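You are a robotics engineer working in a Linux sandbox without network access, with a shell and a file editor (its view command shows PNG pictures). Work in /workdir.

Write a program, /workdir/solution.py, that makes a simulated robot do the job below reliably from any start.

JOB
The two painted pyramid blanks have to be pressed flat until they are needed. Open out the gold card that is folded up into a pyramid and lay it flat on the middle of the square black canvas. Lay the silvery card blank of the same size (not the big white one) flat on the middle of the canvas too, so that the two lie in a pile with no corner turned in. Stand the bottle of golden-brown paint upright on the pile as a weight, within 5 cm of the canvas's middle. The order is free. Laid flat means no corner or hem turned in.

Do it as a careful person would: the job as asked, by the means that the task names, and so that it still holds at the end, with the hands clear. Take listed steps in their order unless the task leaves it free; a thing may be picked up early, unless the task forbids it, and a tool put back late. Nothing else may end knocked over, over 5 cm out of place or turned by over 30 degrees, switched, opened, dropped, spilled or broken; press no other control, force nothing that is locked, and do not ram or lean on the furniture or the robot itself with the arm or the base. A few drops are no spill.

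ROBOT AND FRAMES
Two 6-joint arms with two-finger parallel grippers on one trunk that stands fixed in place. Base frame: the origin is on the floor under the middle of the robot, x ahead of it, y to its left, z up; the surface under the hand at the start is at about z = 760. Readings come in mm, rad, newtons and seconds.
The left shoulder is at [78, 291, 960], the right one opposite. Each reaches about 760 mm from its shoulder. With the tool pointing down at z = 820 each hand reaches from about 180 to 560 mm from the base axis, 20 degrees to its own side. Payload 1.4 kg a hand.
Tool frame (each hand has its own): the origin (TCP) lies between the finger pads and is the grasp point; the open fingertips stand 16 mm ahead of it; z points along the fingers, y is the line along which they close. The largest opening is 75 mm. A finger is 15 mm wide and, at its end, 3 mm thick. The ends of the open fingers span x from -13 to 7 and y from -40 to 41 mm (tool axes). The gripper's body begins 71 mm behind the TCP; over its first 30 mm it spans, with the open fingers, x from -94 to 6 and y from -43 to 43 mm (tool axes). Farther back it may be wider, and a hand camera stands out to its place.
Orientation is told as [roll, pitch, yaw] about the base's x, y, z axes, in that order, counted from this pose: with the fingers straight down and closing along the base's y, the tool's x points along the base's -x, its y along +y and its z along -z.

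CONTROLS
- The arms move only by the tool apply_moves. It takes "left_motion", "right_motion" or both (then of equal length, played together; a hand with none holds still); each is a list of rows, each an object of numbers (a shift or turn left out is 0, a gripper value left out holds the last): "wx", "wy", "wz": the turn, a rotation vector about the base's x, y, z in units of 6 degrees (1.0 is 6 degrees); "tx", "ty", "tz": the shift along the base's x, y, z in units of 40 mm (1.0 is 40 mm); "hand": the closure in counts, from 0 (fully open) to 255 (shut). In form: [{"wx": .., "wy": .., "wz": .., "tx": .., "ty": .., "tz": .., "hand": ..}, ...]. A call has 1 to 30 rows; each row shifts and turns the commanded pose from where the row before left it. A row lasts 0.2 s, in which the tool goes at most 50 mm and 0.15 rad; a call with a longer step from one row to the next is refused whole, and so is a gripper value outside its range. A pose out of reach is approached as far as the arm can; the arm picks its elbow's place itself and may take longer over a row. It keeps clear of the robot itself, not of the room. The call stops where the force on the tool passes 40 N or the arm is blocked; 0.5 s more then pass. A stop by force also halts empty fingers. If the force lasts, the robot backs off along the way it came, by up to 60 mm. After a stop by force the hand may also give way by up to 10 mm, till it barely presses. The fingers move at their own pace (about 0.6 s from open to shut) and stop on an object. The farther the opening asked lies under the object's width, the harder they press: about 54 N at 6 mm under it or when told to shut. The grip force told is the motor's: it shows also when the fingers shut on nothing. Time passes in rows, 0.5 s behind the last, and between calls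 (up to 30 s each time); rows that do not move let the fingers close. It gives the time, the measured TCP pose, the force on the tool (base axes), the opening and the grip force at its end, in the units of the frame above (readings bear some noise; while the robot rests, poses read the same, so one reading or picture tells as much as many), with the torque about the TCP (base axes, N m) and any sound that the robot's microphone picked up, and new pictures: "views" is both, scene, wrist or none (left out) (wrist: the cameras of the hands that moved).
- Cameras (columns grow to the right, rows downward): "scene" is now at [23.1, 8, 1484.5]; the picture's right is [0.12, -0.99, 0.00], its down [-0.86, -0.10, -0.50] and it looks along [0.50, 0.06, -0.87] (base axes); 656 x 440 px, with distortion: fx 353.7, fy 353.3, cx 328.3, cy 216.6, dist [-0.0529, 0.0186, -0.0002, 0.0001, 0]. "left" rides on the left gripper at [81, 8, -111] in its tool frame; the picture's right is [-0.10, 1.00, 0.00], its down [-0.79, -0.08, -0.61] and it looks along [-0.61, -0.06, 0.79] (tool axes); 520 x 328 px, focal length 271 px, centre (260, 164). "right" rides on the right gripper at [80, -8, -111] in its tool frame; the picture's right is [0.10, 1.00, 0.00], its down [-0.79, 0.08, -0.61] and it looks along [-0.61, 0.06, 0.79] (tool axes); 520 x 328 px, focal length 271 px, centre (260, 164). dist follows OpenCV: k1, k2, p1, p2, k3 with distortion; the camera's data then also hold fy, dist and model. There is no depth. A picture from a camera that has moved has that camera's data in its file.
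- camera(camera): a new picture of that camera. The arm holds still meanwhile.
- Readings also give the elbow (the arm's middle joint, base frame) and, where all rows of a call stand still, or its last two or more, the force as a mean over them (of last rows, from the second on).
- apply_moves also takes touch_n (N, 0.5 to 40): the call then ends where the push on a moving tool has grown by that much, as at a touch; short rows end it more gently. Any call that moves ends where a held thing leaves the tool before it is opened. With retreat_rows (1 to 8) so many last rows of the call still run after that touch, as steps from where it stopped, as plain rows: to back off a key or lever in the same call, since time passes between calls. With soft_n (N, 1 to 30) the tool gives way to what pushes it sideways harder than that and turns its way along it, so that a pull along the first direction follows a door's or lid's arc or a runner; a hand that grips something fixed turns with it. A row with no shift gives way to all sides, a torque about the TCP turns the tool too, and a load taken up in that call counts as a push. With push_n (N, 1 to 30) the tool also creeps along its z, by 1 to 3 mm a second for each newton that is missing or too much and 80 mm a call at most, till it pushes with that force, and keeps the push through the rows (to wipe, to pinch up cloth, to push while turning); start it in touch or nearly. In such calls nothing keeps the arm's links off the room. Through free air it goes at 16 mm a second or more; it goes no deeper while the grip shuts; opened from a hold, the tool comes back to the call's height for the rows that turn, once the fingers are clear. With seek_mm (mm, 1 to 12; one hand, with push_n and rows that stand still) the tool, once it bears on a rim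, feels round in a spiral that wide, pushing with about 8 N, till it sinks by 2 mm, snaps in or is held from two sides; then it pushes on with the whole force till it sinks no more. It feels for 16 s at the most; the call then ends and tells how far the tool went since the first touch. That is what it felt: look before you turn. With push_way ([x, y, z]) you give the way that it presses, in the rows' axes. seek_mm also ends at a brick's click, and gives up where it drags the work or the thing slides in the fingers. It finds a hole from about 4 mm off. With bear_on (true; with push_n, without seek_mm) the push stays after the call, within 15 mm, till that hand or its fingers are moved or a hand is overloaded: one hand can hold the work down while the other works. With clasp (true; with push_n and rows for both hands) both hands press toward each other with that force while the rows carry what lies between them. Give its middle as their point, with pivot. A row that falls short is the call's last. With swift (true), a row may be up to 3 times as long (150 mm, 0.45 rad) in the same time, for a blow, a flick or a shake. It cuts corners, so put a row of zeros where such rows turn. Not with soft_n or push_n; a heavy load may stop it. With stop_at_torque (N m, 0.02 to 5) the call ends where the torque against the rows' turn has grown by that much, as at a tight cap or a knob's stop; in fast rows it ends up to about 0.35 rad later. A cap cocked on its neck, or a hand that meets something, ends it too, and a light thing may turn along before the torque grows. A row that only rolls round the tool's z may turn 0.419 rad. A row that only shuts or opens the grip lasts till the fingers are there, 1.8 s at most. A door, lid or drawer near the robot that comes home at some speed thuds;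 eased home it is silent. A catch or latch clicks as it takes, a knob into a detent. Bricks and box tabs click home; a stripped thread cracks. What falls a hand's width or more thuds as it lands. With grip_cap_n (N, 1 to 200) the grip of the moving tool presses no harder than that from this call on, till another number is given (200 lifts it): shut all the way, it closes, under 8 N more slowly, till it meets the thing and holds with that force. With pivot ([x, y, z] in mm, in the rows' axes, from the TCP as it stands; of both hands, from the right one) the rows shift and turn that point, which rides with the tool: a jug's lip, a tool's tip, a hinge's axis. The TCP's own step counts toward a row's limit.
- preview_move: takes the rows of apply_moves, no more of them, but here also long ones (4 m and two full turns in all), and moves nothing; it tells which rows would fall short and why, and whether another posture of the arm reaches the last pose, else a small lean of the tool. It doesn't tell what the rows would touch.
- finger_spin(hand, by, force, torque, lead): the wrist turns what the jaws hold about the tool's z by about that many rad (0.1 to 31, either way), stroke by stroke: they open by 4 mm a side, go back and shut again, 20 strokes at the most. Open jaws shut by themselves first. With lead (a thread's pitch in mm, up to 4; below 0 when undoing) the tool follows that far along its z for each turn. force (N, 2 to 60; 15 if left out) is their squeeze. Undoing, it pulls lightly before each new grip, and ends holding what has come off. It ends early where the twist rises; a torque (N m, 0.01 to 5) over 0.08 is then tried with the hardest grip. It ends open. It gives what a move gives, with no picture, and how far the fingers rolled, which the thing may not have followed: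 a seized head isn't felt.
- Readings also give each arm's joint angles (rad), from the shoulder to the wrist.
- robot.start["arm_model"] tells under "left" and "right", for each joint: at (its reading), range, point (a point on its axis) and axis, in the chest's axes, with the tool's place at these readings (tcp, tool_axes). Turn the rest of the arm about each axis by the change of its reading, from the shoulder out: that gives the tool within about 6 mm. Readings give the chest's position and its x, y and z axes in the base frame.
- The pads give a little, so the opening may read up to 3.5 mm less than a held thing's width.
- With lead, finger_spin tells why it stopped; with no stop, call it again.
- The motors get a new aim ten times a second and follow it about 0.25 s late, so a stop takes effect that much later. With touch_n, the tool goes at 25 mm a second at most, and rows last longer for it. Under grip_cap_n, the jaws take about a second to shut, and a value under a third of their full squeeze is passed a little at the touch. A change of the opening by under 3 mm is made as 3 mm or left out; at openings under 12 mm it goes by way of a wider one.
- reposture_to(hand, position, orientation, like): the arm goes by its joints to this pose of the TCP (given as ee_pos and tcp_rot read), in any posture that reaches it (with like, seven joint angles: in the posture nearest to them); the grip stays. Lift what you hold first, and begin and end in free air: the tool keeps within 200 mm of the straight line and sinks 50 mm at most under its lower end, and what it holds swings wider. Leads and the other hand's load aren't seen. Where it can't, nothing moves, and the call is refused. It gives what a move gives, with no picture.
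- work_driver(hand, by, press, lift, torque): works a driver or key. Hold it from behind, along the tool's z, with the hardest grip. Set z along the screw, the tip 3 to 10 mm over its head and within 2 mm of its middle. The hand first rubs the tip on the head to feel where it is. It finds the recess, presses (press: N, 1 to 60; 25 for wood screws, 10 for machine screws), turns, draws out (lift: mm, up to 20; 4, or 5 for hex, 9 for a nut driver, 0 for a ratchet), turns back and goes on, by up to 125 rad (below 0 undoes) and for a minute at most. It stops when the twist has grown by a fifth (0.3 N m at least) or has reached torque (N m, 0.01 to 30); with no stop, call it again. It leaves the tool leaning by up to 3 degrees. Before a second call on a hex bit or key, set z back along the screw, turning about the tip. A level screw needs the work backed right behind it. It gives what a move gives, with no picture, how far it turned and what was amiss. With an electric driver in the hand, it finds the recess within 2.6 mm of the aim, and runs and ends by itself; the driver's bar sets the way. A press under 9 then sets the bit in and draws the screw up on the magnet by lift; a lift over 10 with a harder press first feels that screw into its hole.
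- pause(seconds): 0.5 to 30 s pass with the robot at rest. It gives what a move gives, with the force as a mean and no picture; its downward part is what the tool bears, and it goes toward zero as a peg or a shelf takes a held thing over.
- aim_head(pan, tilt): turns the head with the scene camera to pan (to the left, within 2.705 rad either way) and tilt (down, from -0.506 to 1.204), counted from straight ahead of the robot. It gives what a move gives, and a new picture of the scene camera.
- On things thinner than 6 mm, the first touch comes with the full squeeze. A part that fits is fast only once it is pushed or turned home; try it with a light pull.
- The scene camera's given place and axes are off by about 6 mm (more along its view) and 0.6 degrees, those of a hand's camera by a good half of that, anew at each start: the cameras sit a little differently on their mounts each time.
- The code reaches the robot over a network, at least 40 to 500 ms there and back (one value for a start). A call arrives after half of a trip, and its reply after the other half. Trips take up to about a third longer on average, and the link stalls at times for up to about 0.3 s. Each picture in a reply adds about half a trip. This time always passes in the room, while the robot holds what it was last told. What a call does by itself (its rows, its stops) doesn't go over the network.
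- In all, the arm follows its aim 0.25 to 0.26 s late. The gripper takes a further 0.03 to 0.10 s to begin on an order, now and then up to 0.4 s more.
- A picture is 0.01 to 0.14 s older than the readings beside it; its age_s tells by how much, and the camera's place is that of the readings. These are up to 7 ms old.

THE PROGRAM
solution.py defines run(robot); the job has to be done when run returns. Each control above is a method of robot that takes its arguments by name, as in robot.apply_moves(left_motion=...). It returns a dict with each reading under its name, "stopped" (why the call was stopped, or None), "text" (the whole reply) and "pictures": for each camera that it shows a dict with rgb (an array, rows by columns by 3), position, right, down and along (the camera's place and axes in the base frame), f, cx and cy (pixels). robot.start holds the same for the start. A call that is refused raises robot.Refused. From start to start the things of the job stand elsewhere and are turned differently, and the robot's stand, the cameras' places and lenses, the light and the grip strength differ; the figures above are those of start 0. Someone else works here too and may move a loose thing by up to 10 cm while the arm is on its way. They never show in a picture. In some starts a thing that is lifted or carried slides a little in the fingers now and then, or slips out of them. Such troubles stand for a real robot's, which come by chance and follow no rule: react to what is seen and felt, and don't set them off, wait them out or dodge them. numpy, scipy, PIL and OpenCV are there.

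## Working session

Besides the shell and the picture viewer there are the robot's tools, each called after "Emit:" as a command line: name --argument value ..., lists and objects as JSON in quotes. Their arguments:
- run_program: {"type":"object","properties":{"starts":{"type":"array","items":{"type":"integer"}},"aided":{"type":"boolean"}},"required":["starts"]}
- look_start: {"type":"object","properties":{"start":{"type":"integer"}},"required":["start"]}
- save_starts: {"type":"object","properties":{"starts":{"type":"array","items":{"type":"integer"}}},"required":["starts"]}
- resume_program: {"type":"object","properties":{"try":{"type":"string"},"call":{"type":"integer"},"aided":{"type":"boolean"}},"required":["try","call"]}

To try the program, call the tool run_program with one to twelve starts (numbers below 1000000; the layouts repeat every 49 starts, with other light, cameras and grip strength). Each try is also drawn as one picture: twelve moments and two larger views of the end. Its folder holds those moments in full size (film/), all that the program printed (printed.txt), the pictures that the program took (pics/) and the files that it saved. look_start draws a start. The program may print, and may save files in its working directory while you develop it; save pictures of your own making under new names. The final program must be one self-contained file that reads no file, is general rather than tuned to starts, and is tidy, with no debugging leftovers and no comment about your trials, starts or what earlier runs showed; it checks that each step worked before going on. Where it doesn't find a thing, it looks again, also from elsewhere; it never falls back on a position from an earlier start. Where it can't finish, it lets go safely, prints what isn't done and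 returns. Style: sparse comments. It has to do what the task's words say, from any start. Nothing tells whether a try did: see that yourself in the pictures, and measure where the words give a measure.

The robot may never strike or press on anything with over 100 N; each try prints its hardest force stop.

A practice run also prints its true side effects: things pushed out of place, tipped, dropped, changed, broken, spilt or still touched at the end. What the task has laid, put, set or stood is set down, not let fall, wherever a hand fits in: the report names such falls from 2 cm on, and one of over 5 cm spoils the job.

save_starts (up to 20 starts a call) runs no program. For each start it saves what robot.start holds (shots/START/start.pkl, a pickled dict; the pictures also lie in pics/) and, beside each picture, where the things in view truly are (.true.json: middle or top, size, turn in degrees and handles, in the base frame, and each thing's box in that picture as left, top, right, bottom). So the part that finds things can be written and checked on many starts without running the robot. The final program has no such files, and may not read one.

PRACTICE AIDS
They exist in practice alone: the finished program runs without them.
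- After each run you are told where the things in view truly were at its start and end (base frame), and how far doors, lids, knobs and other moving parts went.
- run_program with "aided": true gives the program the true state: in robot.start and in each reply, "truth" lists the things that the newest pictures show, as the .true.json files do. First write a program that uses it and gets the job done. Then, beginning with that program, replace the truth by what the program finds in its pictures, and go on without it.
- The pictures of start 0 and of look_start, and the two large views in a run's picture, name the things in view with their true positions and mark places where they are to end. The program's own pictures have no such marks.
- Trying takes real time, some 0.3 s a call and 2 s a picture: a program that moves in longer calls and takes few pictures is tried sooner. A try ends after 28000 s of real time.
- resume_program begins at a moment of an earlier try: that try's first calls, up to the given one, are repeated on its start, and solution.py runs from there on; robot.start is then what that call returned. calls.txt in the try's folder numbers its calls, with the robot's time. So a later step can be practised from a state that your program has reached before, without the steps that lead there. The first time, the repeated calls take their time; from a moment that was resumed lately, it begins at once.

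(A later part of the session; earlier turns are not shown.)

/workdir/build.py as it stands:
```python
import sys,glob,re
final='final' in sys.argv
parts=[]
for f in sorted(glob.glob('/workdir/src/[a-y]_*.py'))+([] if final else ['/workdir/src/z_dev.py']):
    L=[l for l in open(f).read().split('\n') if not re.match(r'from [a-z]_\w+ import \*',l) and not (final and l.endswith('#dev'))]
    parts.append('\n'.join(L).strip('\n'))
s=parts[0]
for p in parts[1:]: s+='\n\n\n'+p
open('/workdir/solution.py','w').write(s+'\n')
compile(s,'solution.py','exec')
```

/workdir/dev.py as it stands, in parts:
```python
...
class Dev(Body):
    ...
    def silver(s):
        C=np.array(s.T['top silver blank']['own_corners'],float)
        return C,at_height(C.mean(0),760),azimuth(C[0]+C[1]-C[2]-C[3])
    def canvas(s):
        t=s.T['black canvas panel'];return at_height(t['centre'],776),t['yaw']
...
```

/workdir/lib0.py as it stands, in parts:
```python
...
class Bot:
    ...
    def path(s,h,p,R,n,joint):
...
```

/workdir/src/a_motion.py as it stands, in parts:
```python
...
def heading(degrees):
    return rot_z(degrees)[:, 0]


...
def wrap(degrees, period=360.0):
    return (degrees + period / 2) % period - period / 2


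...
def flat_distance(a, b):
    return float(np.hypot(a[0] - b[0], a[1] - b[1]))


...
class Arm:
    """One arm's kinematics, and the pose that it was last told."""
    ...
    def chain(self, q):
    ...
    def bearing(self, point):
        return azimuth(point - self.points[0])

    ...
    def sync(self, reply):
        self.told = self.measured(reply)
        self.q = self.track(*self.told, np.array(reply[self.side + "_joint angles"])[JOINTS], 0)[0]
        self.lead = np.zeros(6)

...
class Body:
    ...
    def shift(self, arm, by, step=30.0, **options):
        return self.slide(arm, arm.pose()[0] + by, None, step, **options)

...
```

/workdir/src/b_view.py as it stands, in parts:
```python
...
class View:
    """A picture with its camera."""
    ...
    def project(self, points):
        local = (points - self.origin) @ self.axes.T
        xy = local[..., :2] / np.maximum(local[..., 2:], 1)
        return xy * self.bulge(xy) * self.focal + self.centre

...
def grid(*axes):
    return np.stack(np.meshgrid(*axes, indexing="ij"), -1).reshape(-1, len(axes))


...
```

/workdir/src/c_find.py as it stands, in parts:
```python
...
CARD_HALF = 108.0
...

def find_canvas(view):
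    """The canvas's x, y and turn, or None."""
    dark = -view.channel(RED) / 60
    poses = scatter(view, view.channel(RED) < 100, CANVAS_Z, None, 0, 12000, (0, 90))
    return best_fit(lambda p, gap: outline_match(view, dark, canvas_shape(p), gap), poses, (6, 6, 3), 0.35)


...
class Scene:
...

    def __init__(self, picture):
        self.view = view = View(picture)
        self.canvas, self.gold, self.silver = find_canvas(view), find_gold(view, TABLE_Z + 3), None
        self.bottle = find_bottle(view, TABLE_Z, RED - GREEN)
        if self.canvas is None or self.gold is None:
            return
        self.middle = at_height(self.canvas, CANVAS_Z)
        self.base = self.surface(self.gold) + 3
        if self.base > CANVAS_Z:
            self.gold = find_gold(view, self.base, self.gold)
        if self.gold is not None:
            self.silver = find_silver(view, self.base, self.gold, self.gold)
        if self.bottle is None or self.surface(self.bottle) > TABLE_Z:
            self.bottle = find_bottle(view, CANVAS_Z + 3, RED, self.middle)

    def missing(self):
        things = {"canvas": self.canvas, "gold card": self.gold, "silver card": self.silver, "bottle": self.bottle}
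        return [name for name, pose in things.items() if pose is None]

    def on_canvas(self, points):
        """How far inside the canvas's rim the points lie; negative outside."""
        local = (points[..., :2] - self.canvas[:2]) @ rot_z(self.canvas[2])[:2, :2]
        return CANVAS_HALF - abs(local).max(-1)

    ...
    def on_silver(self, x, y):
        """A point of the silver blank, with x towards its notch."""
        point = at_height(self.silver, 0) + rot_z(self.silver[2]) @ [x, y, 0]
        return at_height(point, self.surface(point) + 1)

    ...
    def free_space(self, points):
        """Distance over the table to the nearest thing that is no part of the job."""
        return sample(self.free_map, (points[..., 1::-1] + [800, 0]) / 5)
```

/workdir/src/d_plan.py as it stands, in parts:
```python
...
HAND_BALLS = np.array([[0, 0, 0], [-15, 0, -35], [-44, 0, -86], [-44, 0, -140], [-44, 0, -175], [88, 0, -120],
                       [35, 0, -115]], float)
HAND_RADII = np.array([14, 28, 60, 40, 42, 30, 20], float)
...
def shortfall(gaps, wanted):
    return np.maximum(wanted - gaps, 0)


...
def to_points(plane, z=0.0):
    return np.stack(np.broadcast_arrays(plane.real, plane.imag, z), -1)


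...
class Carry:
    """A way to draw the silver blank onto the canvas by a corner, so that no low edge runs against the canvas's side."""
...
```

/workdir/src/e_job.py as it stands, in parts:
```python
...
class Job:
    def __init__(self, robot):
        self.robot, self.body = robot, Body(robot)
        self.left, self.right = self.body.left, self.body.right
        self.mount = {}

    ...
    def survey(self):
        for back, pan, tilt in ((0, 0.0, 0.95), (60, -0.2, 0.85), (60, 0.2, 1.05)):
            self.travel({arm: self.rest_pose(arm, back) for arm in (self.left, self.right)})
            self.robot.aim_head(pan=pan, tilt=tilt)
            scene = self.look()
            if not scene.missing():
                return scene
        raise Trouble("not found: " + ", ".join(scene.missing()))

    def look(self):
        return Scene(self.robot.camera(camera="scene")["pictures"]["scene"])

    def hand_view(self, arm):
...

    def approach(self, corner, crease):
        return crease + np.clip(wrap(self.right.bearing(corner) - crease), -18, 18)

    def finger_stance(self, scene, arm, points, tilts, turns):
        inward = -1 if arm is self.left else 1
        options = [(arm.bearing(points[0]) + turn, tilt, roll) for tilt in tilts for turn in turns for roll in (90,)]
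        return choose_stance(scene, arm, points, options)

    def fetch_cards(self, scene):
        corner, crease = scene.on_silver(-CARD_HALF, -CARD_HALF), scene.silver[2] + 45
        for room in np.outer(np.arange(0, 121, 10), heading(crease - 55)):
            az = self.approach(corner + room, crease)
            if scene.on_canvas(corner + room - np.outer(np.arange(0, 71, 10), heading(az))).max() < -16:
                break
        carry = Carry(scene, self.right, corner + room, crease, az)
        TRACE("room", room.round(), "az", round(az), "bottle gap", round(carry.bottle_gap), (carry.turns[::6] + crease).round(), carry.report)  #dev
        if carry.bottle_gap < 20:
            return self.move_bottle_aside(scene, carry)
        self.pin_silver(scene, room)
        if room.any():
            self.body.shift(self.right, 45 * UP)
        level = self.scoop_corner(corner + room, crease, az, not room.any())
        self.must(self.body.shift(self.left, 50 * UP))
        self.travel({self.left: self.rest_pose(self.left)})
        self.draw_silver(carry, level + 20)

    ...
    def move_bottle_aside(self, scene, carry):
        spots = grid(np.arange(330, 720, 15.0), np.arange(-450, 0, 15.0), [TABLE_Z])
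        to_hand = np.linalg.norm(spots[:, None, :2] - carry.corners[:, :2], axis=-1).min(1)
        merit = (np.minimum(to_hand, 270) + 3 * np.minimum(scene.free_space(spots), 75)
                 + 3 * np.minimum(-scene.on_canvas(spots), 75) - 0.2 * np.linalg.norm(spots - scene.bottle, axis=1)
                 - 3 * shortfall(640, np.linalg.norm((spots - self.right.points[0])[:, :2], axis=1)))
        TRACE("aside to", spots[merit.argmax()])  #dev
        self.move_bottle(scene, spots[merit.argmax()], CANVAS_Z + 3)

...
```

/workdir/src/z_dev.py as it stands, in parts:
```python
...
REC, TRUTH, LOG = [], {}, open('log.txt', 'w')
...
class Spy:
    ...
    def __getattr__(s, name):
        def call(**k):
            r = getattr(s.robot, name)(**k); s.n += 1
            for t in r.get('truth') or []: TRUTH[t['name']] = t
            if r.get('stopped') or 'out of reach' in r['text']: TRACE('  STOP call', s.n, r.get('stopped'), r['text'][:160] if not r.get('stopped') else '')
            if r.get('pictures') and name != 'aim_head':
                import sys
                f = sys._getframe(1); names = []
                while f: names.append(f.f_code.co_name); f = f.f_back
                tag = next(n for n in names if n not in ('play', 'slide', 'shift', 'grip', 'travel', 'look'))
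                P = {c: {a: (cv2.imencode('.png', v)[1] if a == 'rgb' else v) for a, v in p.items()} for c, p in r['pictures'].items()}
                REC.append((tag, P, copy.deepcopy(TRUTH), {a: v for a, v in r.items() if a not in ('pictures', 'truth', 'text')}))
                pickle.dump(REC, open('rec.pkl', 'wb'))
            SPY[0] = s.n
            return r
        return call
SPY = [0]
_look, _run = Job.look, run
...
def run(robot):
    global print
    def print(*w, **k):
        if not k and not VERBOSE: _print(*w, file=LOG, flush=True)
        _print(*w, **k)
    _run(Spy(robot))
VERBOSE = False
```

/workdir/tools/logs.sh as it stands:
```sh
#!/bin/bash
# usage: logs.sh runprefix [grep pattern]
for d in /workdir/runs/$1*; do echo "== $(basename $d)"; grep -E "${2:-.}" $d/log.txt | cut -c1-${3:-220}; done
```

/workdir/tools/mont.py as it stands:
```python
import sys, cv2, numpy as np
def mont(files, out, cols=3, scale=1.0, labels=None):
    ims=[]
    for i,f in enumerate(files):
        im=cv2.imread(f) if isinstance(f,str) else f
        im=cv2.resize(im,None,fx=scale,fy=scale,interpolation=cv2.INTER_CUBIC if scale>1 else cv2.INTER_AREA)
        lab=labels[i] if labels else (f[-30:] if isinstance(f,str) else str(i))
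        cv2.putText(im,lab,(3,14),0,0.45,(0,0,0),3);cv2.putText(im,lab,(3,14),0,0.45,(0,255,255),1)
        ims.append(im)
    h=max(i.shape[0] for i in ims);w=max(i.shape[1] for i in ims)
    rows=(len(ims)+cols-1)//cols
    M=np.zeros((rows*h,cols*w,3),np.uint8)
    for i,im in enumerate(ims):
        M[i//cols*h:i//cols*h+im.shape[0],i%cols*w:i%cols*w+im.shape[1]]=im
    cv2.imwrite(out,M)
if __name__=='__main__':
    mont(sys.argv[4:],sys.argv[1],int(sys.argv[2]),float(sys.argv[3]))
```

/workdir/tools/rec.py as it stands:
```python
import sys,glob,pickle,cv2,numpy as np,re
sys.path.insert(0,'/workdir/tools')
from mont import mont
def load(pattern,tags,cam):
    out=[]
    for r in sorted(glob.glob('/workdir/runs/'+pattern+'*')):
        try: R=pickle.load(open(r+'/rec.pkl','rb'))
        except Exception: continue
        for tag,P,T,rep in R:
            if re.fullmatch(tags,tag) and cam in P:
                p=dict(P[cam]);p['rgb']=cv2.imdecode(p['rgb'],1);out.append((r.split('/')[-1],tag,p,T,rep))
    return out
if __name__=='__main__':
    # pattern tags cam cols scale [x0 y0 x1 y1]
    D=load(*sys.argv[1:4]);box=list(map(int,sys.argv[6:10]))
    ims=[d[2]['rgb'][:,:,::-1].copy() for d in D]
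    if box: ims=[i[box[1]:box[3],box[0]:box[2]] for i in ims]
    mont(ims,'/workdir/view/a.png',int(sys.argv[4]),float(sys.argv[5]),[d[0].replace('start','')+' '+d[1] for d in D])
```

```bash
cd /workdir; tools/logs.sh 021 | head -34; python tools/rec.py 021 'scoop.*' right 4 0.8
```

```text
== 021_start0
[3] LOOK can [346.  20.  85.] sil [355, 120, 345, 0] gold [392, 128, 537, 88] bot [259, -295, 760] [0.7  0.7  0.73 0.79]
    TRUE 
room [ 0. -0.  0.] az 396 bottle gap 34 [390. 379. 341. 313. 262. 132.] {'snag': 1.5, 'way': 49.9, 'askew': 1.2, 'brush': 0.0, 'stand': 0.0, 'bottle': 0.0, 'clutter': 2.7, 'strain': 430.6}
touch left tip z 762 lag -2 held 6 now -0.3
mount [0.7 0.2 0.4]
hover corner [-2. -2.  2.]
touch right tip z 778 lag -1 held 10 now 0.2
miss ahead 13.2 aside 0.2 True
touch right tip z 778 lag -1 held 12 now 0.5
miss ahead 20.4 aside -3.7 True
grip 1.4
carried 1.4
[35] LOOK can [ 446. -275.   49.] sil [144, 368, 320, 0] gold [187, 367, 155, 86] bot None [0.39 0.63 0.59 0.6  0.02]
    TRUE can [343  19] sil [241  67] az -41 top 51 open 1.0 gold [284  67] az 156 top 89 open 0.74 bot [ 254 -296] z 0.0 tilt 0
Trying again: a pose is out of reach
[42] LOOK can [339.  19.  -4.] sil [250, 76, 319, 0] gold [291, 71, 157, 87] bot [265, -293, 760] [0.66 0.59 0.73 0.79]
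    TRUE can [336  17] sil [244  69] az -40 top 27 open 1.0 gold [290  69] az 157 top 89 open 0.75 bot [ 261 -294] z 0.0 tilt 0
room [ 75. -93.   0.] az 382 bottle gap 27 [364. 356. 346. 300. 254.  82.] {'snag': 2.1, 'way': 52.8, 'askew': 3.8, 'brush': 0.0, 'stand': 0.0, 'bottle': 0.0, 'clutter': 0.0, 'strain': 412.0}
touch left tip z 762 lag -4 held 8 now 0.0
touch right tip z 773 lag -2 held 9 now 0.0
mount [0.6 0.  0.3]
hover corner [-24.  15.   2.]
touch right tip z 794 lag -5 held 6 now 0.2
miss ahead 6.2 aside 1.3 True
touch right tip z 794 lag -6 held 13 now 0.1
miss ahead 18.8 aside -3.3 True
grip 0.0
Trying again: the silver card's corner was missed
[83] LOOK can [349.  24.  87.] sil [297, -15, 323, 0] gold [342, -13, 158, 88] bot [256, -299, 760] [0.69 0.63 0.73 0.79]
    TRUE can [347  22] sil [294 -21] az -37 top 3 open 1.0 gold [338 -17] az 159 top 86 open 0.75 bot [ 250 -299] z 0.0 tilt 0
room [ 68. -73.   0.] az 383 bottle gap 26 [368. 341. 335. 302. 278. 123.] {'snag': 1.0, 'way': 47.7, 'askew': 0.1, 'brush': 0.0, 'stand': 0.0, 'bottle': 0.0, 'clutter': 0.0, 'strain': 417.1}
touch left tip z 763 lag -6 held 11 now 0.5
touch right tip z 764 lag -2 held 9 now 0.2
```

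View /workdir/view/a.png

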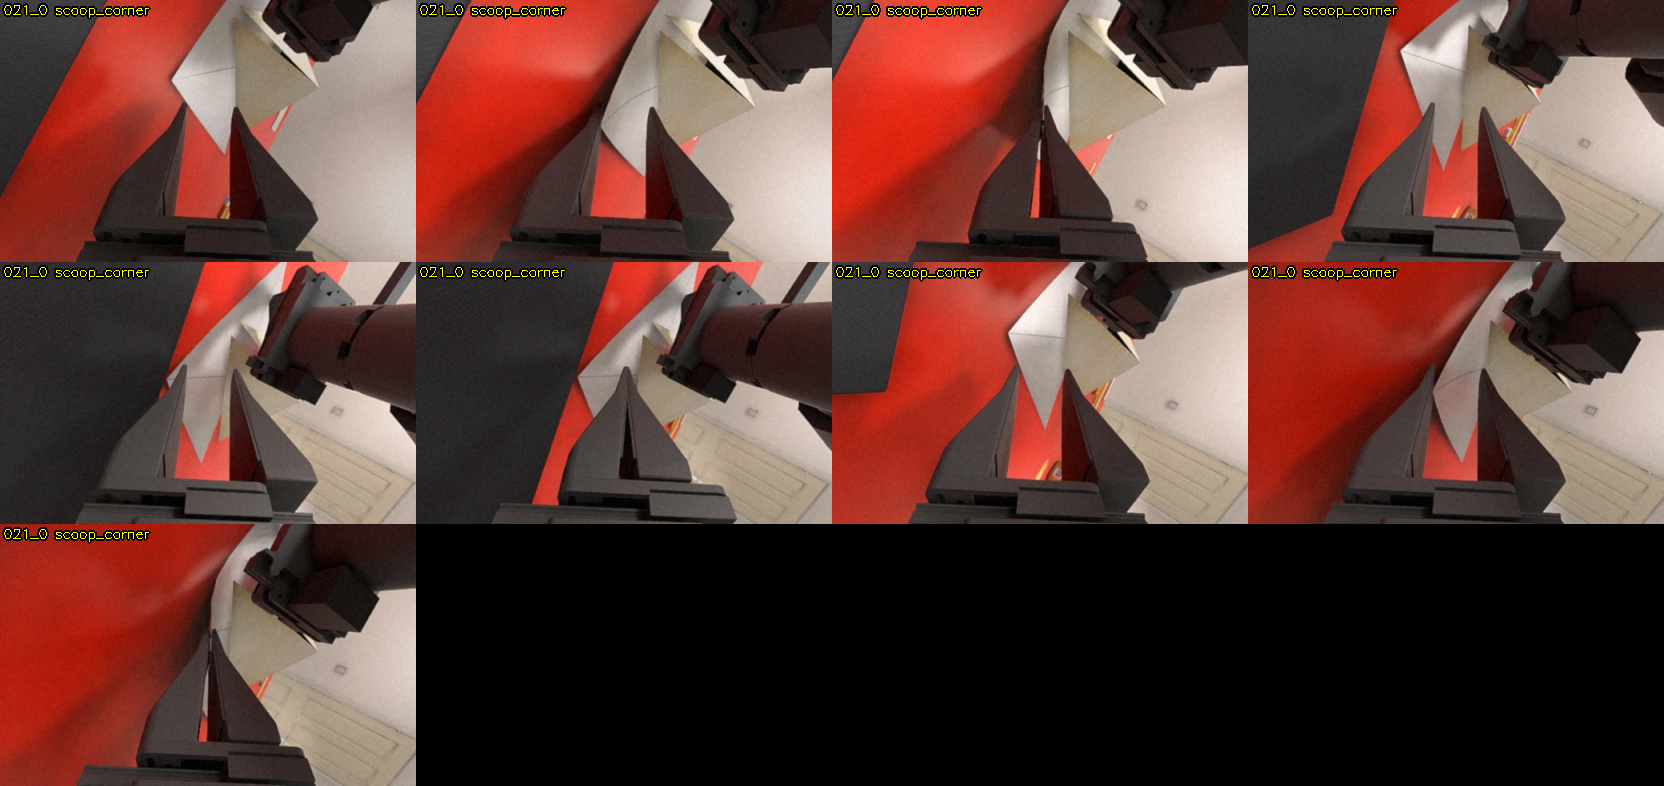

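```bash
cd /workdir; cat > tools/ed.py <<'E'
def ed(f,*pairs):
    f='/workdir/src/'+f;s=open(f).read()
    for a,b in zip(pairs[::2],pairs[1::2]):
        assert s.count(a)==1,(s.count(a),a)
        s=s.replace(a,b)
    open(f,'w').write(s)
def cut(f,start,end,new):
    f='/workdir/src/'+f;s=open(f).read();i=s.index(start);j=s.index(end,i+1) if end else len(s)
    open(f,'w').write(s[:i]+new+s[j:])
E
python - <<'E'
import sys;sys.path.insert(0,'tools')
from ed import *
ed('c_find.py','def find_canvas(view):','def find_canvas(view, near=None):','CANVAS_Z, None, 0, 12000','CANVAS_Z, near, 110, 12000',
 'def __init__(self, picture):\n        self.view','def __init__(self, picture, canvas=None):\n        self.view','find_canvas(view), find_gold','find_canvas(view, canvas), find_gold')
cut('e_job.py','    def approach(','    def finger_stance','''    def approach(self, corner, crease):
        return crease + np.clip(wrap(self.right.bearing(corner) - crease), -18, 18)

    def room_needed(self, scene, corner, crease):
        """The least shift of the silver blank that lets a finger get at its corner past the canvas."""
        rim = to_points(complex(*corner[:2]) + Carry.RIM * np.exp(1j * np.radians(crease)))

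        def cost(shift):
            lane = corner + shift - np.outer(np.arange(0, 71, 10), heading(self.approach(corner + shift, crease)))
            blocked = max(scene.on_canvas(lane).max() + 16, 0)
            if not shift.any():
                return 1000 * blocked
            return (np.linalg.norm(shift) + 20 * blocked + 3 * max(scene.on_canvas(rim + shift).max() + 10, 0)
                    + shortfall(scene.free_space(rim + shift).min(), 15)
                    + 2 * shortfall(660, flat_distance(corner + shift, self.right.points[0])))

        return min(grid(np.arange(-40, 111, 10.0), np.arange(-100, 101, 10.0), [0]), key=cost)

''')
cut('e_job.py','        corner, crease = scene.on_silver(-CARD','        carry = Carry','''        corner, crease = scene.on_silver(-CARD_HALF, -CARD_HALF), wrap(scene.silver[2] + 45)
        room = self.room_needed(scene, corner, crease)
        az = self.approach(corner + room, crease)
''')
ed('e_job.py','2 * shortfall(660, flat_distance(corner + shift, self.right.points[0])))','2 * max(flat_distance(corner + shift, self.right.points[0]) - 660, 0))',
 '''            scene = self.look()
            if not scene.missing():
''','''            scene = self.look()
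            if not scene.missing():
                self.canvas = scene.canvas
''','["scene"])\n','["scene"], self.canvas)\n','self.mount = {}','self.mount, self.canvas = {}, None',
 '''- 3 * shortfall(640, np.linalg.norm((spots - self.right.points[0])[:, :2], axis=1)))''','''- 3 * np.maximum(np.linalg.norm((spots - self.right.points[0])[:, :2], axis=1) - 620, 0))''')
ed('z_dev.py','    _run(Spy(robot))',"    for t in robot.start.get('truth') or []: TRUTH[t['name']] = t\n    _run(Spy(robot))")
E
python build.py
```

```text
(no output)
```

Emit:
run_program --starts '[0]' --aided true

```text
start 0: the program ran to its end; ended at 174 s after 97 calls; force stops 0; side effects: none; picture: runs/022_start0/film.png
truly, at the start (base frame, mm): folded gold pyramid middle [726.0, 142.0, 792.0], its own corners [[603.0, 150.0, 767.0], [603.0, 141.0, 767.0], [789.0, 32.0, 762.0], [795.0, 248.0, 762.0]], 73% lying open; middle of the canvas top [343.0, 19.0, 775.0], turned -5.0 degrees; top silver blank middle [672.0, 139.0, 764.0], its own corners [[774.0, 1.0, 764.0], [828.0, 210.0, 761.0], [615.0, 263.0, 767.0], [558.0, 59.0, 766.0]], 100% lying open; gold paint bottle middle [597.0, -277.0, 807.0], turned 134.0 degrees; black canvas panel middle [343.0, 19.0, 768.0], turned -5.0 degrees; gold paint cap middle [597.0, -277.0, 849.0], turned 134.0 degrees; dial middle [290.0, -470.0, 808.0], turned to 0.0 degrees (shut 0.0, open 355.0); kitchen timer middle [290.0, -470.0, 777.0], turned 100.0 degrees
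truly, at the end (base frame, mm): folded gold pyramid middle [352.0, 36.0, 777.0], its own corners [[220.0, -67.0, 780.0], [431.0, -112.0, 779.0], [475.0, 98.0, 781.0], [265.0, 143.0, 781.0]], 100% lying open; top silver blank middle [354.0, -19.0, 777.0], its own corners [[513.0, 46.0, 777.0], [322.0, 149.0, 776.0], [220.0, -45.0, 779.0], [405.0, -150.0, 781.0]], 100% lying open; gold paint bottle middle [342.0, 21.0, 824.0], turned -154.0 degrees; small spray bottle trigger middle [320.0, -649.0, 940.0], turned to -0.0 degrees (shut 0.0, open 20.0); dial middle [290.0, -470.0, 808.0], turned to 0.0 degrees (shut 0.0, open 355.0); small spray bottle middle [310.0, -620.0, 872.0], turned 110.0 degrees; kitchen timer middle [290.0, -470.0, 777.0], turned 100.0 degrees; brush rinsing jar middle [450.0, -500.0, 807.0], turned 90.0 degrees; sponge middle [550.0, -610.0, 775.0]; big white pyramid blank middle [564.0, 436.0, 761.0], its own corners [[426.0, 594.0, 762.0], [361.0, 334.0, 761.0], [656.0, 286.0, 764.0], [698.0, 545.0, 765.0]], 100% lying open; dish of gold paint middle [590.0, -380.0, 774.0], turned 90.0 degrees
truly, parts that move: dial turns from 0 (shut) to 355 (open) degrees: 0 at the start, 0 to 0 on the way, 0 at the end; small spray bottle trigger turns from 0 (shut) to 20 (open) degrees: -0 at the start, -0 to -0 on the way, -0 at the end
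```

```bash
cd /workdir; tools/logs.sh 022 | head -50
```

```text
== 022_start0
[3] LOOK can [346.  20.  85.] sil [355, 120, 345, 0] gold [392, 128, 537, 88] bot [259, -295, 760] [0.7  0.7  0.73 0.79]
    TRUE can [343  19] sil [351 113] az -15 top 7 open 1.0 gold [388 123] az 178 top 91 open 0.73 bot [ 254 -296] z 0.0 tilt 0
room [0. 0. 0.] az 36 bottle gap 42 [ 30.  32.  32.  50.  72. 106.] {'snag': 0.0, 'way': 25.2, 'askew': 1.4, 'brush': 0.0, 'stand': 0.0, 'bottle': 0.0, 'clutter': 0.0, 'strain': 0.0}
touch left tip z 762 lag -2 held 6 now -0.2
mount [0.8 0.4 0.5]
hover corner [-3. -1.  2.]
touch right tip z 779 lag -1 held 11 now 0.3
miss ahead 13.2 aside 0.7 True
touch right tip z 778 lag -3 held 11 now 0.8
miss ahead 22.1 aside -5.1 True
grip 1.4
carried 1.4
[35] LOOK can [0. 0. 0.] sil None gold [376, 71, 136, 88] bot None [0.22 0.49 0.31]
    TRUE can [343  19] sil [28 -2] az 59 top 56 open 1.0 gold [27 42] az -102 top 102 open 0.76 bot [ 254 -296] z 0.0 tilt 0
[40] LOOK can [0. 0. 0.] sil None gold [377, 74, 256, 88] bot [613, -292, 760] [0.26 0.5  0.56]
    TRUE can [343  19] sil [28 -2] az 61 top 20 open 1.0 gold [27 45] az -101 top 102 open 0.75 bot [ 263 -314] z 0.0 tilt 0
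[43] LOOK can [346.  22.  85.] sil [27, -3, 60, 0] gold [29, 47, 259, 85] bot [267, -314, 760] [0.58 0.5  0.55 0.53 0.76]
    TRUE can [343  19] sil [28 -2] az 61 top 20 open 1.0 gold [27 45] az -101 top 102 open 0.75 bot [ 263 -314] z 0.0 tilt 0
gold shift [  2. -10. -11.] 0.39
touch left tip z 781 lag -3 held 10 now 0.1
[55] LOOK can [346.  21.  85.] sil [29, -9, 60, 0] gold [16, 12, 257, 29] bot [266, -313, 760] [0.55 0.69 0.55 0.72 0.65]
    TRUE can [343  19] sil [31 -8] az 60 top 21 open 1.0 gold [15 10] az -103 top 48 open 1.0 bot [ 263 -314] z 0.0 tilt 0
gold shift [-2. -7. -4.] 0.45
touch left tip z 781 lag -3 held 9 now 0.0
[68] LOOK can [346.  22.  86.] sil [17, -14, 63, 0] gold [2, 7, 260, 28] bot [267, -314, 760] [0.6  0.68 0.55 0.72 0.64]
    TRUE can [343  19] sil [ 20 -13] az 63 top 21 open 1.0 gold [1 5] az -100 top 47 open 1.0 bot [ 263 -314] z 0.0 tilt 0
gold shift [ -3. -11.  -4.] 0.28
touch left tip z 781 lag -2 held 9 now 0.1
bottle tilt 30 shift [-8. -1.  2.] 0.7
cap 36.0
bottle over 36.0
touch right tip z 858 lag -8 held 12 now 0.3
[97] LOOK can [346.  21.  85.] sil [21, -19, 61, 0] gold [5, 0, 258, 13] bot [-1, 4, 779] [0.61 0.6  0.32 0.66 0.62 0.71]
    TRUE can [343  19] sil [ 24 -19] az 62 top 21 open 1.0 gold [ 5 -4] az -102 top 21 open 1.0 bot [-1  2] z 17.0 tilt 0
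```

View /workdir/runs/022_start0/film.png

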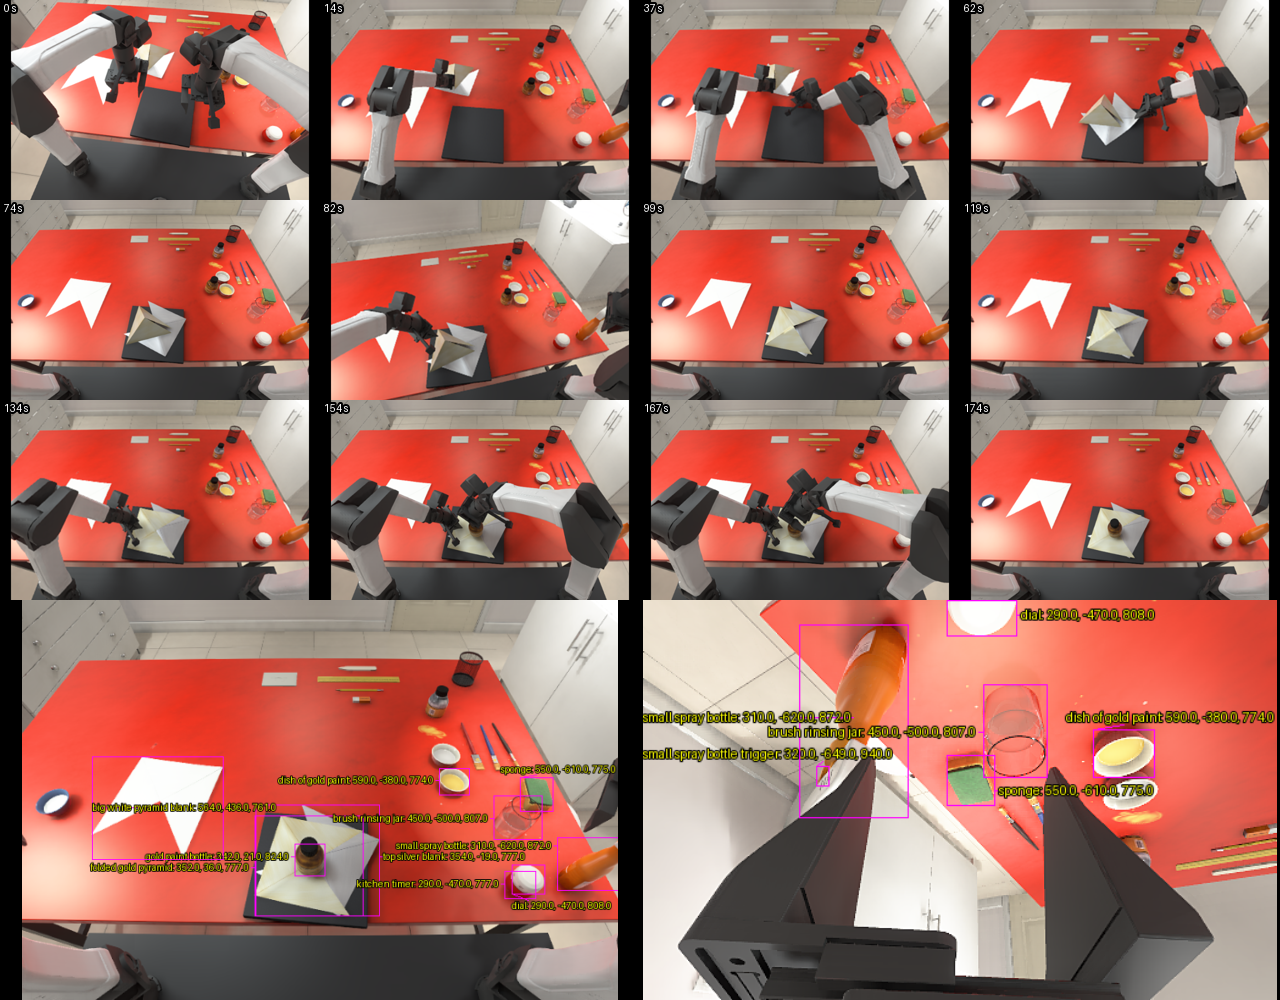

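```bash
cd /workdir; cp -r src src_v1; python - <<'E'
import sys;sys.path.insert(0,'tools')
from rec import load
from mont import mont
ims=[];n=[]
for cam,tags in(('left','press_gold'),('right','take_bottle|move_bottle'),('scene','draw_silver|move_bottle')):
    for d in load('022',tags,cam):
        im=d[2]['rgb'][:,:,::-1]
        ims.append((im[90:418,70:590] if cam=='scene' else im).copy());n.append(d[1])
mont(ims[:3]+ims[3:7]+ims[-5:],'view/a.png',4,0.8,n[:7]+n[-5:])
E
```

```text
(no output)
```

View /workdir/view/a.png

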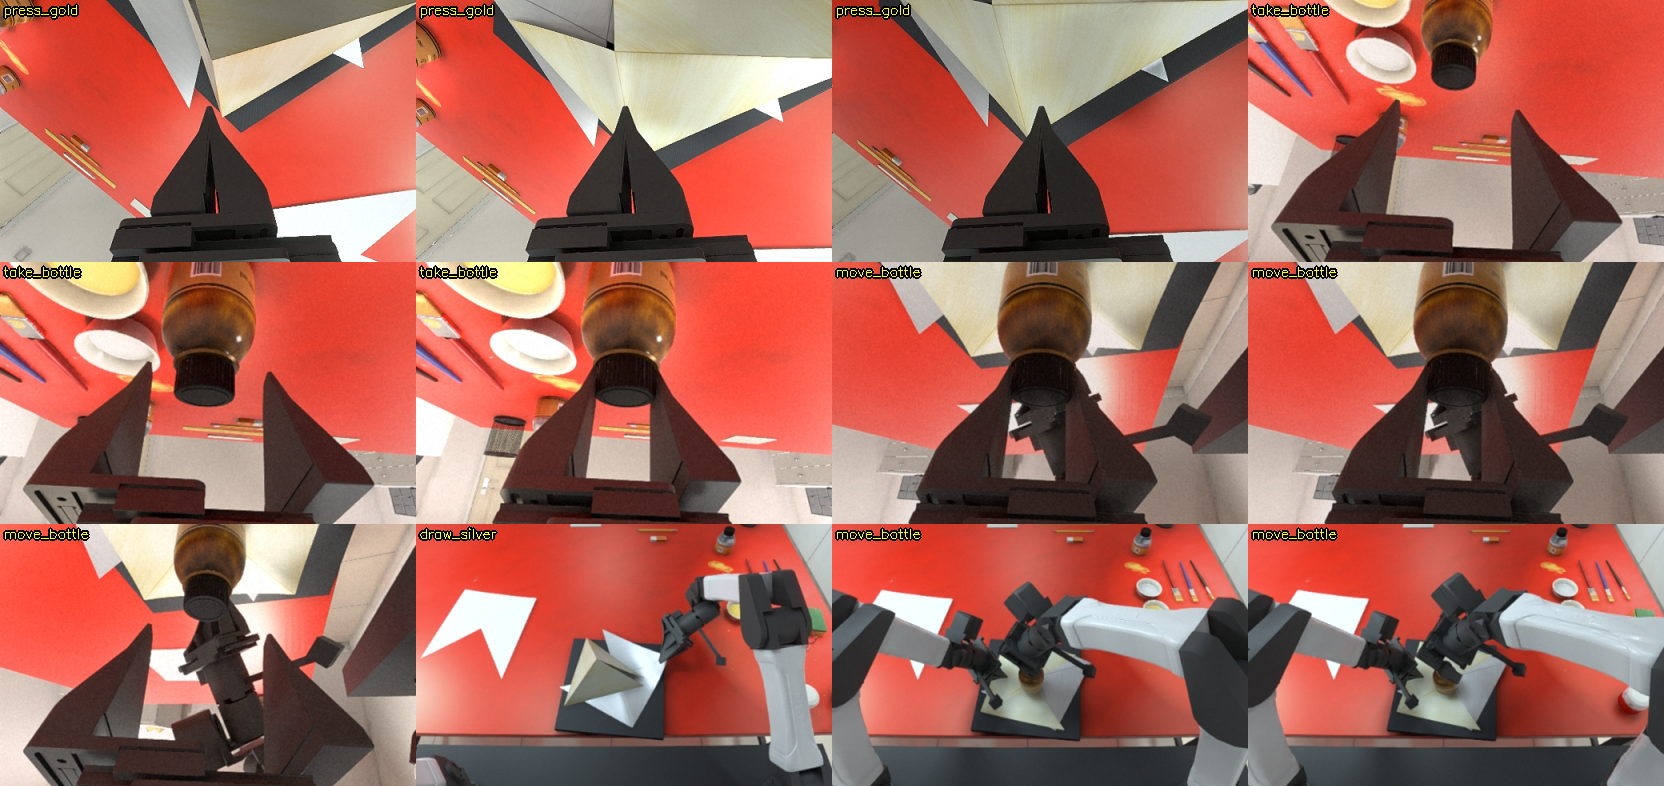

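```bash
cd /workdir; cat > tools/balls.py <<'E'
import sys,pickle;sys.path[:0]=['tools','src']
from rec import load
from mont import mont
from d_plan import *
st=pickle.load(open('shots/0/start.pkl','rb'))
ims=[]
D=[(d,'scene','right') for d in load('022','draw_silver','scene')]+[(load('022','move_bottle','scene')[1],'scene','left'),(load('022','move_bottle','right')[2],'right','left')]
for d,cam,side in D:
    arm=Arm(st,side);arm.sync(d[4]);p,R,P,A=arm.chain(arm.q);v=View(d[2]);S=3
    im=cv2.resize(d[2]['rgb'][:,:,::-1],None,fx=S,fy=S,interpolation=cv2.INTER_CUBIC)
    im=np.uint8(255*(im/255.)**0.6)
    print(((P[3:]-p)@R).round().tolist(),(A[3:]@R).round(2).tolist(),arm.q.round(2),P[3:].round().tolist())
    for c,r in zip(p+HAND_BALLS@R.T,HAND_RADII): cv2.circle(im,np.int32(v.project(c)*S),int(S*r*v.focal[0]/((c-v.origin)@v.axes[2])),(0,255,0),1)
    for k in (3,4):
        for t in (-100,-50,0,50,100): cv2.circle(im,np.int32(v.project(P[k]+t*A[k])*S),5 if t>0 else 3,(255,255*(k-3),0),-1)
    u=np.int32(v.project(p-110*R[:,2])*S);u=np.clip(u,280,[im.shape[1]-280,im.shape[0]-280]);ims.append(im[u[1]-280:u[1]+280,u[0]-280:u[0]+280].copy())
mont(ims,'view/a.png',3,1,['']*3)
for d in load('022','survey','scene')[:3]: print(d[3]['gold paint bottle'])
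E
python tools/balls.py
```

```text
Traceback (most recent call last):
  File "/workdir/tools/balls.py", line 7, in <module>
    D=[(d,'scene','right') for d in load('022','draw_silver','scene')]+[(load('022','move_bottle','scene')[1],'scene','left'),(load('022','move_bottle','right')[2],'right','left')]
                                                                                                                               ~~~~~~~~~~~~~~~~~~~~~~~~~~~~~~~~~^^^
IndexError: list index out of range
```

View /workdir/view/a.png

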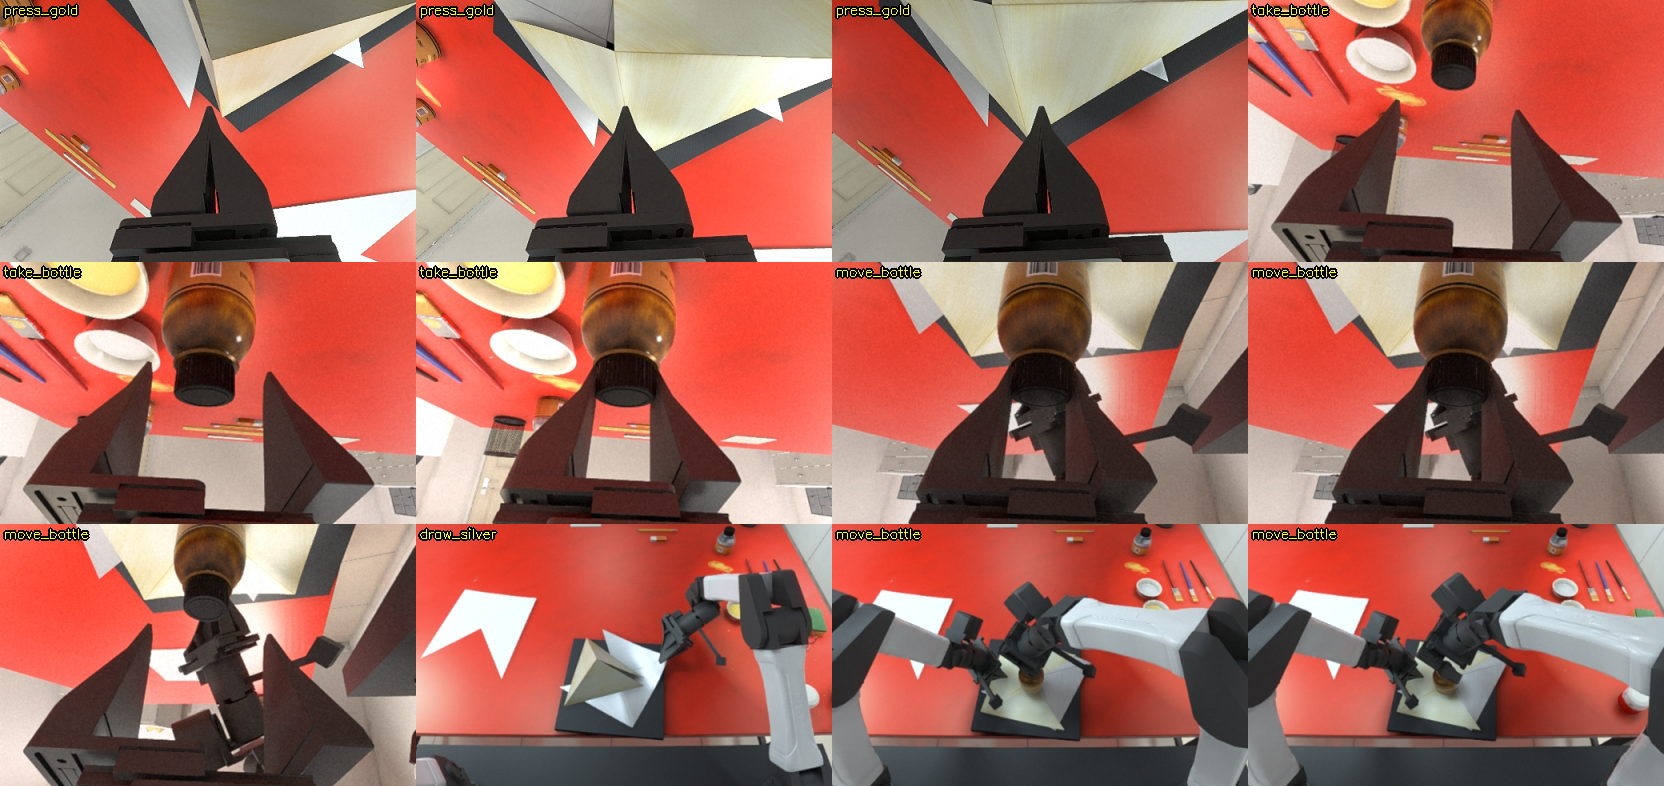

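```bash
cd /workdir; sed -i "s/load('022','move_bottle','right')\[2\]/load('022','move_bottle','right')[-1]/" tools/balls.py; python tools/balls.py
```

```text
Traceback (most recent call last):
  File "/workdir/tools/balls.py", line 9, in <module>
    arm=Arm(st,side);arm.sync(d[4]);p,R,P,A=arm.chain(arm.q);v=View(d[2]);S=3
                     ~~~~~~~~^^^^^^
  File "/workdir/src/a_motion.py", line 121, in sync
    self.told = self.measured(reply)
                ~~~~~~~~~~~~~^^^^^^^
  File "/workdir/src/a_motion.py", line 117, in measured
    angles = Rotation.from_euler("xyz", reply[self.side + "_tcp_rot"])
                                        ~~~~~^^^^^^^^^^^^^^^^^^^^^^^^
KeyError: 'right_tcp_rot'
```

```bash
cd /workdir; python - <<'E'
import sys;sys.path[:0]=['tools','src']
from rec import load
print([(d[1],list(d[4])[:3]) for d in load('022','.*','scene')])
print([(d[1]) for d in load('022','.*','right')])
E
sed -i "s/^    arm=Arm(st,side);arm.sync(d\[4\])/    arm=Arm(st,side);arm.sync(d[4] if 'right_tcp_rot' in d[4] else LAST)/; s/^ims=\[\]/ims=[];LAST=None/" tools/balls.py; sed -n 28,37p runs/022_start0/calls.txt | cut -c1-200
```

```text
[('survey', ['stopped', 'taken']), ('draw_silver', ['stopped', 'taken']), ('survey', ['stopped', 'taken']), ('survey', ['stopped', 'taken']), ('survey', ['stopped', 'taken']), ('survey', ['stopped', 'taken']), ('move_bottle', ['stopped', 't', 'left_ee_pos']), ('touch_down', ['stopped', 't', 'left_ee_pos']), ('touch_down', ['stopped', 't', 'left_ee_pos']), ('touch_down', ['stopped', 't', 'left_ee_pos']), ('move_bottle', ['stopped', 't', 'left_ee_pos']), ('survey', ['stopped', 'taken'])]
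['scoop_corner', 'touch_down', 'touch_down', 'touch_down', 'scoop_corner', 'scoop_corner', 'take_bottle', 'take_bottle', 'take_bottle', 'move_bottle', 'touch_down', 'touch_down', 'touch_down', 'move_bottle']
28 44.7 s apply_moves
29 46.4 s apply_moves
30 47.5 s apply_moves
31 54.1 s apply_moves
32 55.3 s apply_moves
33 62.0 s apply_moves
34 64.4 s apply_moves
35 64.5 s camera
36 66.4 s apply_moves
37 68.0 s apply_moves
```

```bash
cd /workdir; python - <<'E'
import sys;sys.path.insert(0,'tools')
from ed import *
ed('z_dev.py',"            for t in r.get('truth') or []: TRUTH","            LAST.update(r)\n            for t in r.get('truth') or []: TRUTH","for a, v in r.items() if a not in","for a, v in LAST.items() if a not in","SPY = [0]","SPY, LAST = [0], {}")
s=open('tools/balls.py').read()
s=s.replace("[(d,'scene','right') for d in load('022','draw_silver','scene')]+","[(load('022','move_bottle','scene')[0],'scene','right')]+")
open('tools/balls.py','w').write(s)
E
python tools/balls.py
```

```text
[[-47.0, 10.0, -240.0], [-82.0, -10.0, -166.0], [-44.0, -0.0, -131.0]] [[-0.25, 0.96, 0.15], [0.97, 0.25, 0.0], [0.0, -0.0, 1.0]] [ 0.82  0.37  1.79  0.52  1.42 -0.25] [[301.0, -43.0, 1121.0], [348.0, 7.0, 1073.0], [331.0, -3.0, 1024.0]]
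[[-26.0, -10.0, -237.0], [-63.0, -35.0, -166.0], [-44.0, 0.0, -131.0]] [[-0.85, 0.46, -0.27], [-0.47, -0.88, 0.0], [-0.0, -0.0, -1.0]] [ 0.38  0.39  2.35 -0.07  1.29  1.08] [[311.0, 198.0, 1003.0], [375.0, 172.0, 955.0], [353.0, 171.0, 907.0]]
[[-26.0, -10.0, -237.0], [-63.0, -35.0, -166.0], [-44.0, 0.0, -131.0]] [[-0.85, 0.46, -0.27], [-0.47, -0.88, 0.0], [-0.0, -0.0, -1.0]] [ 0.38  0.39  2.35 -0.07  1.29  1.08] [[311.0, 198.0, 1003.0], [375.0, 172.0, 955.0], [353.0, 171.0, 907.0]]
{'name': 'gold paint bottle', 'centre': [597.0, -277.0, 807.0], 'size': [64.0, 64.0, 94.0], 'yaw': 134.0, 'tilt': 0, 'foot_top_z': [760.0, 854.0]}
{'name': 'gold paint bottle', 'centre': [606.0, -295.0, 807.0], 'size': [64.0, 64.0, 94.0], 'yaw': 143.0, 'tilt': 0, 'foot_top_z': [760.0, 854.0]}
{'name': 'gold paint bottle', 'centre': [606.0, -295.0, 807.0], 'size': [64.0, 64.0, 94.0], 'yaw': 143.0, 'tilt': 0, 'foot_top_z': [760.0, 854.0]}
```

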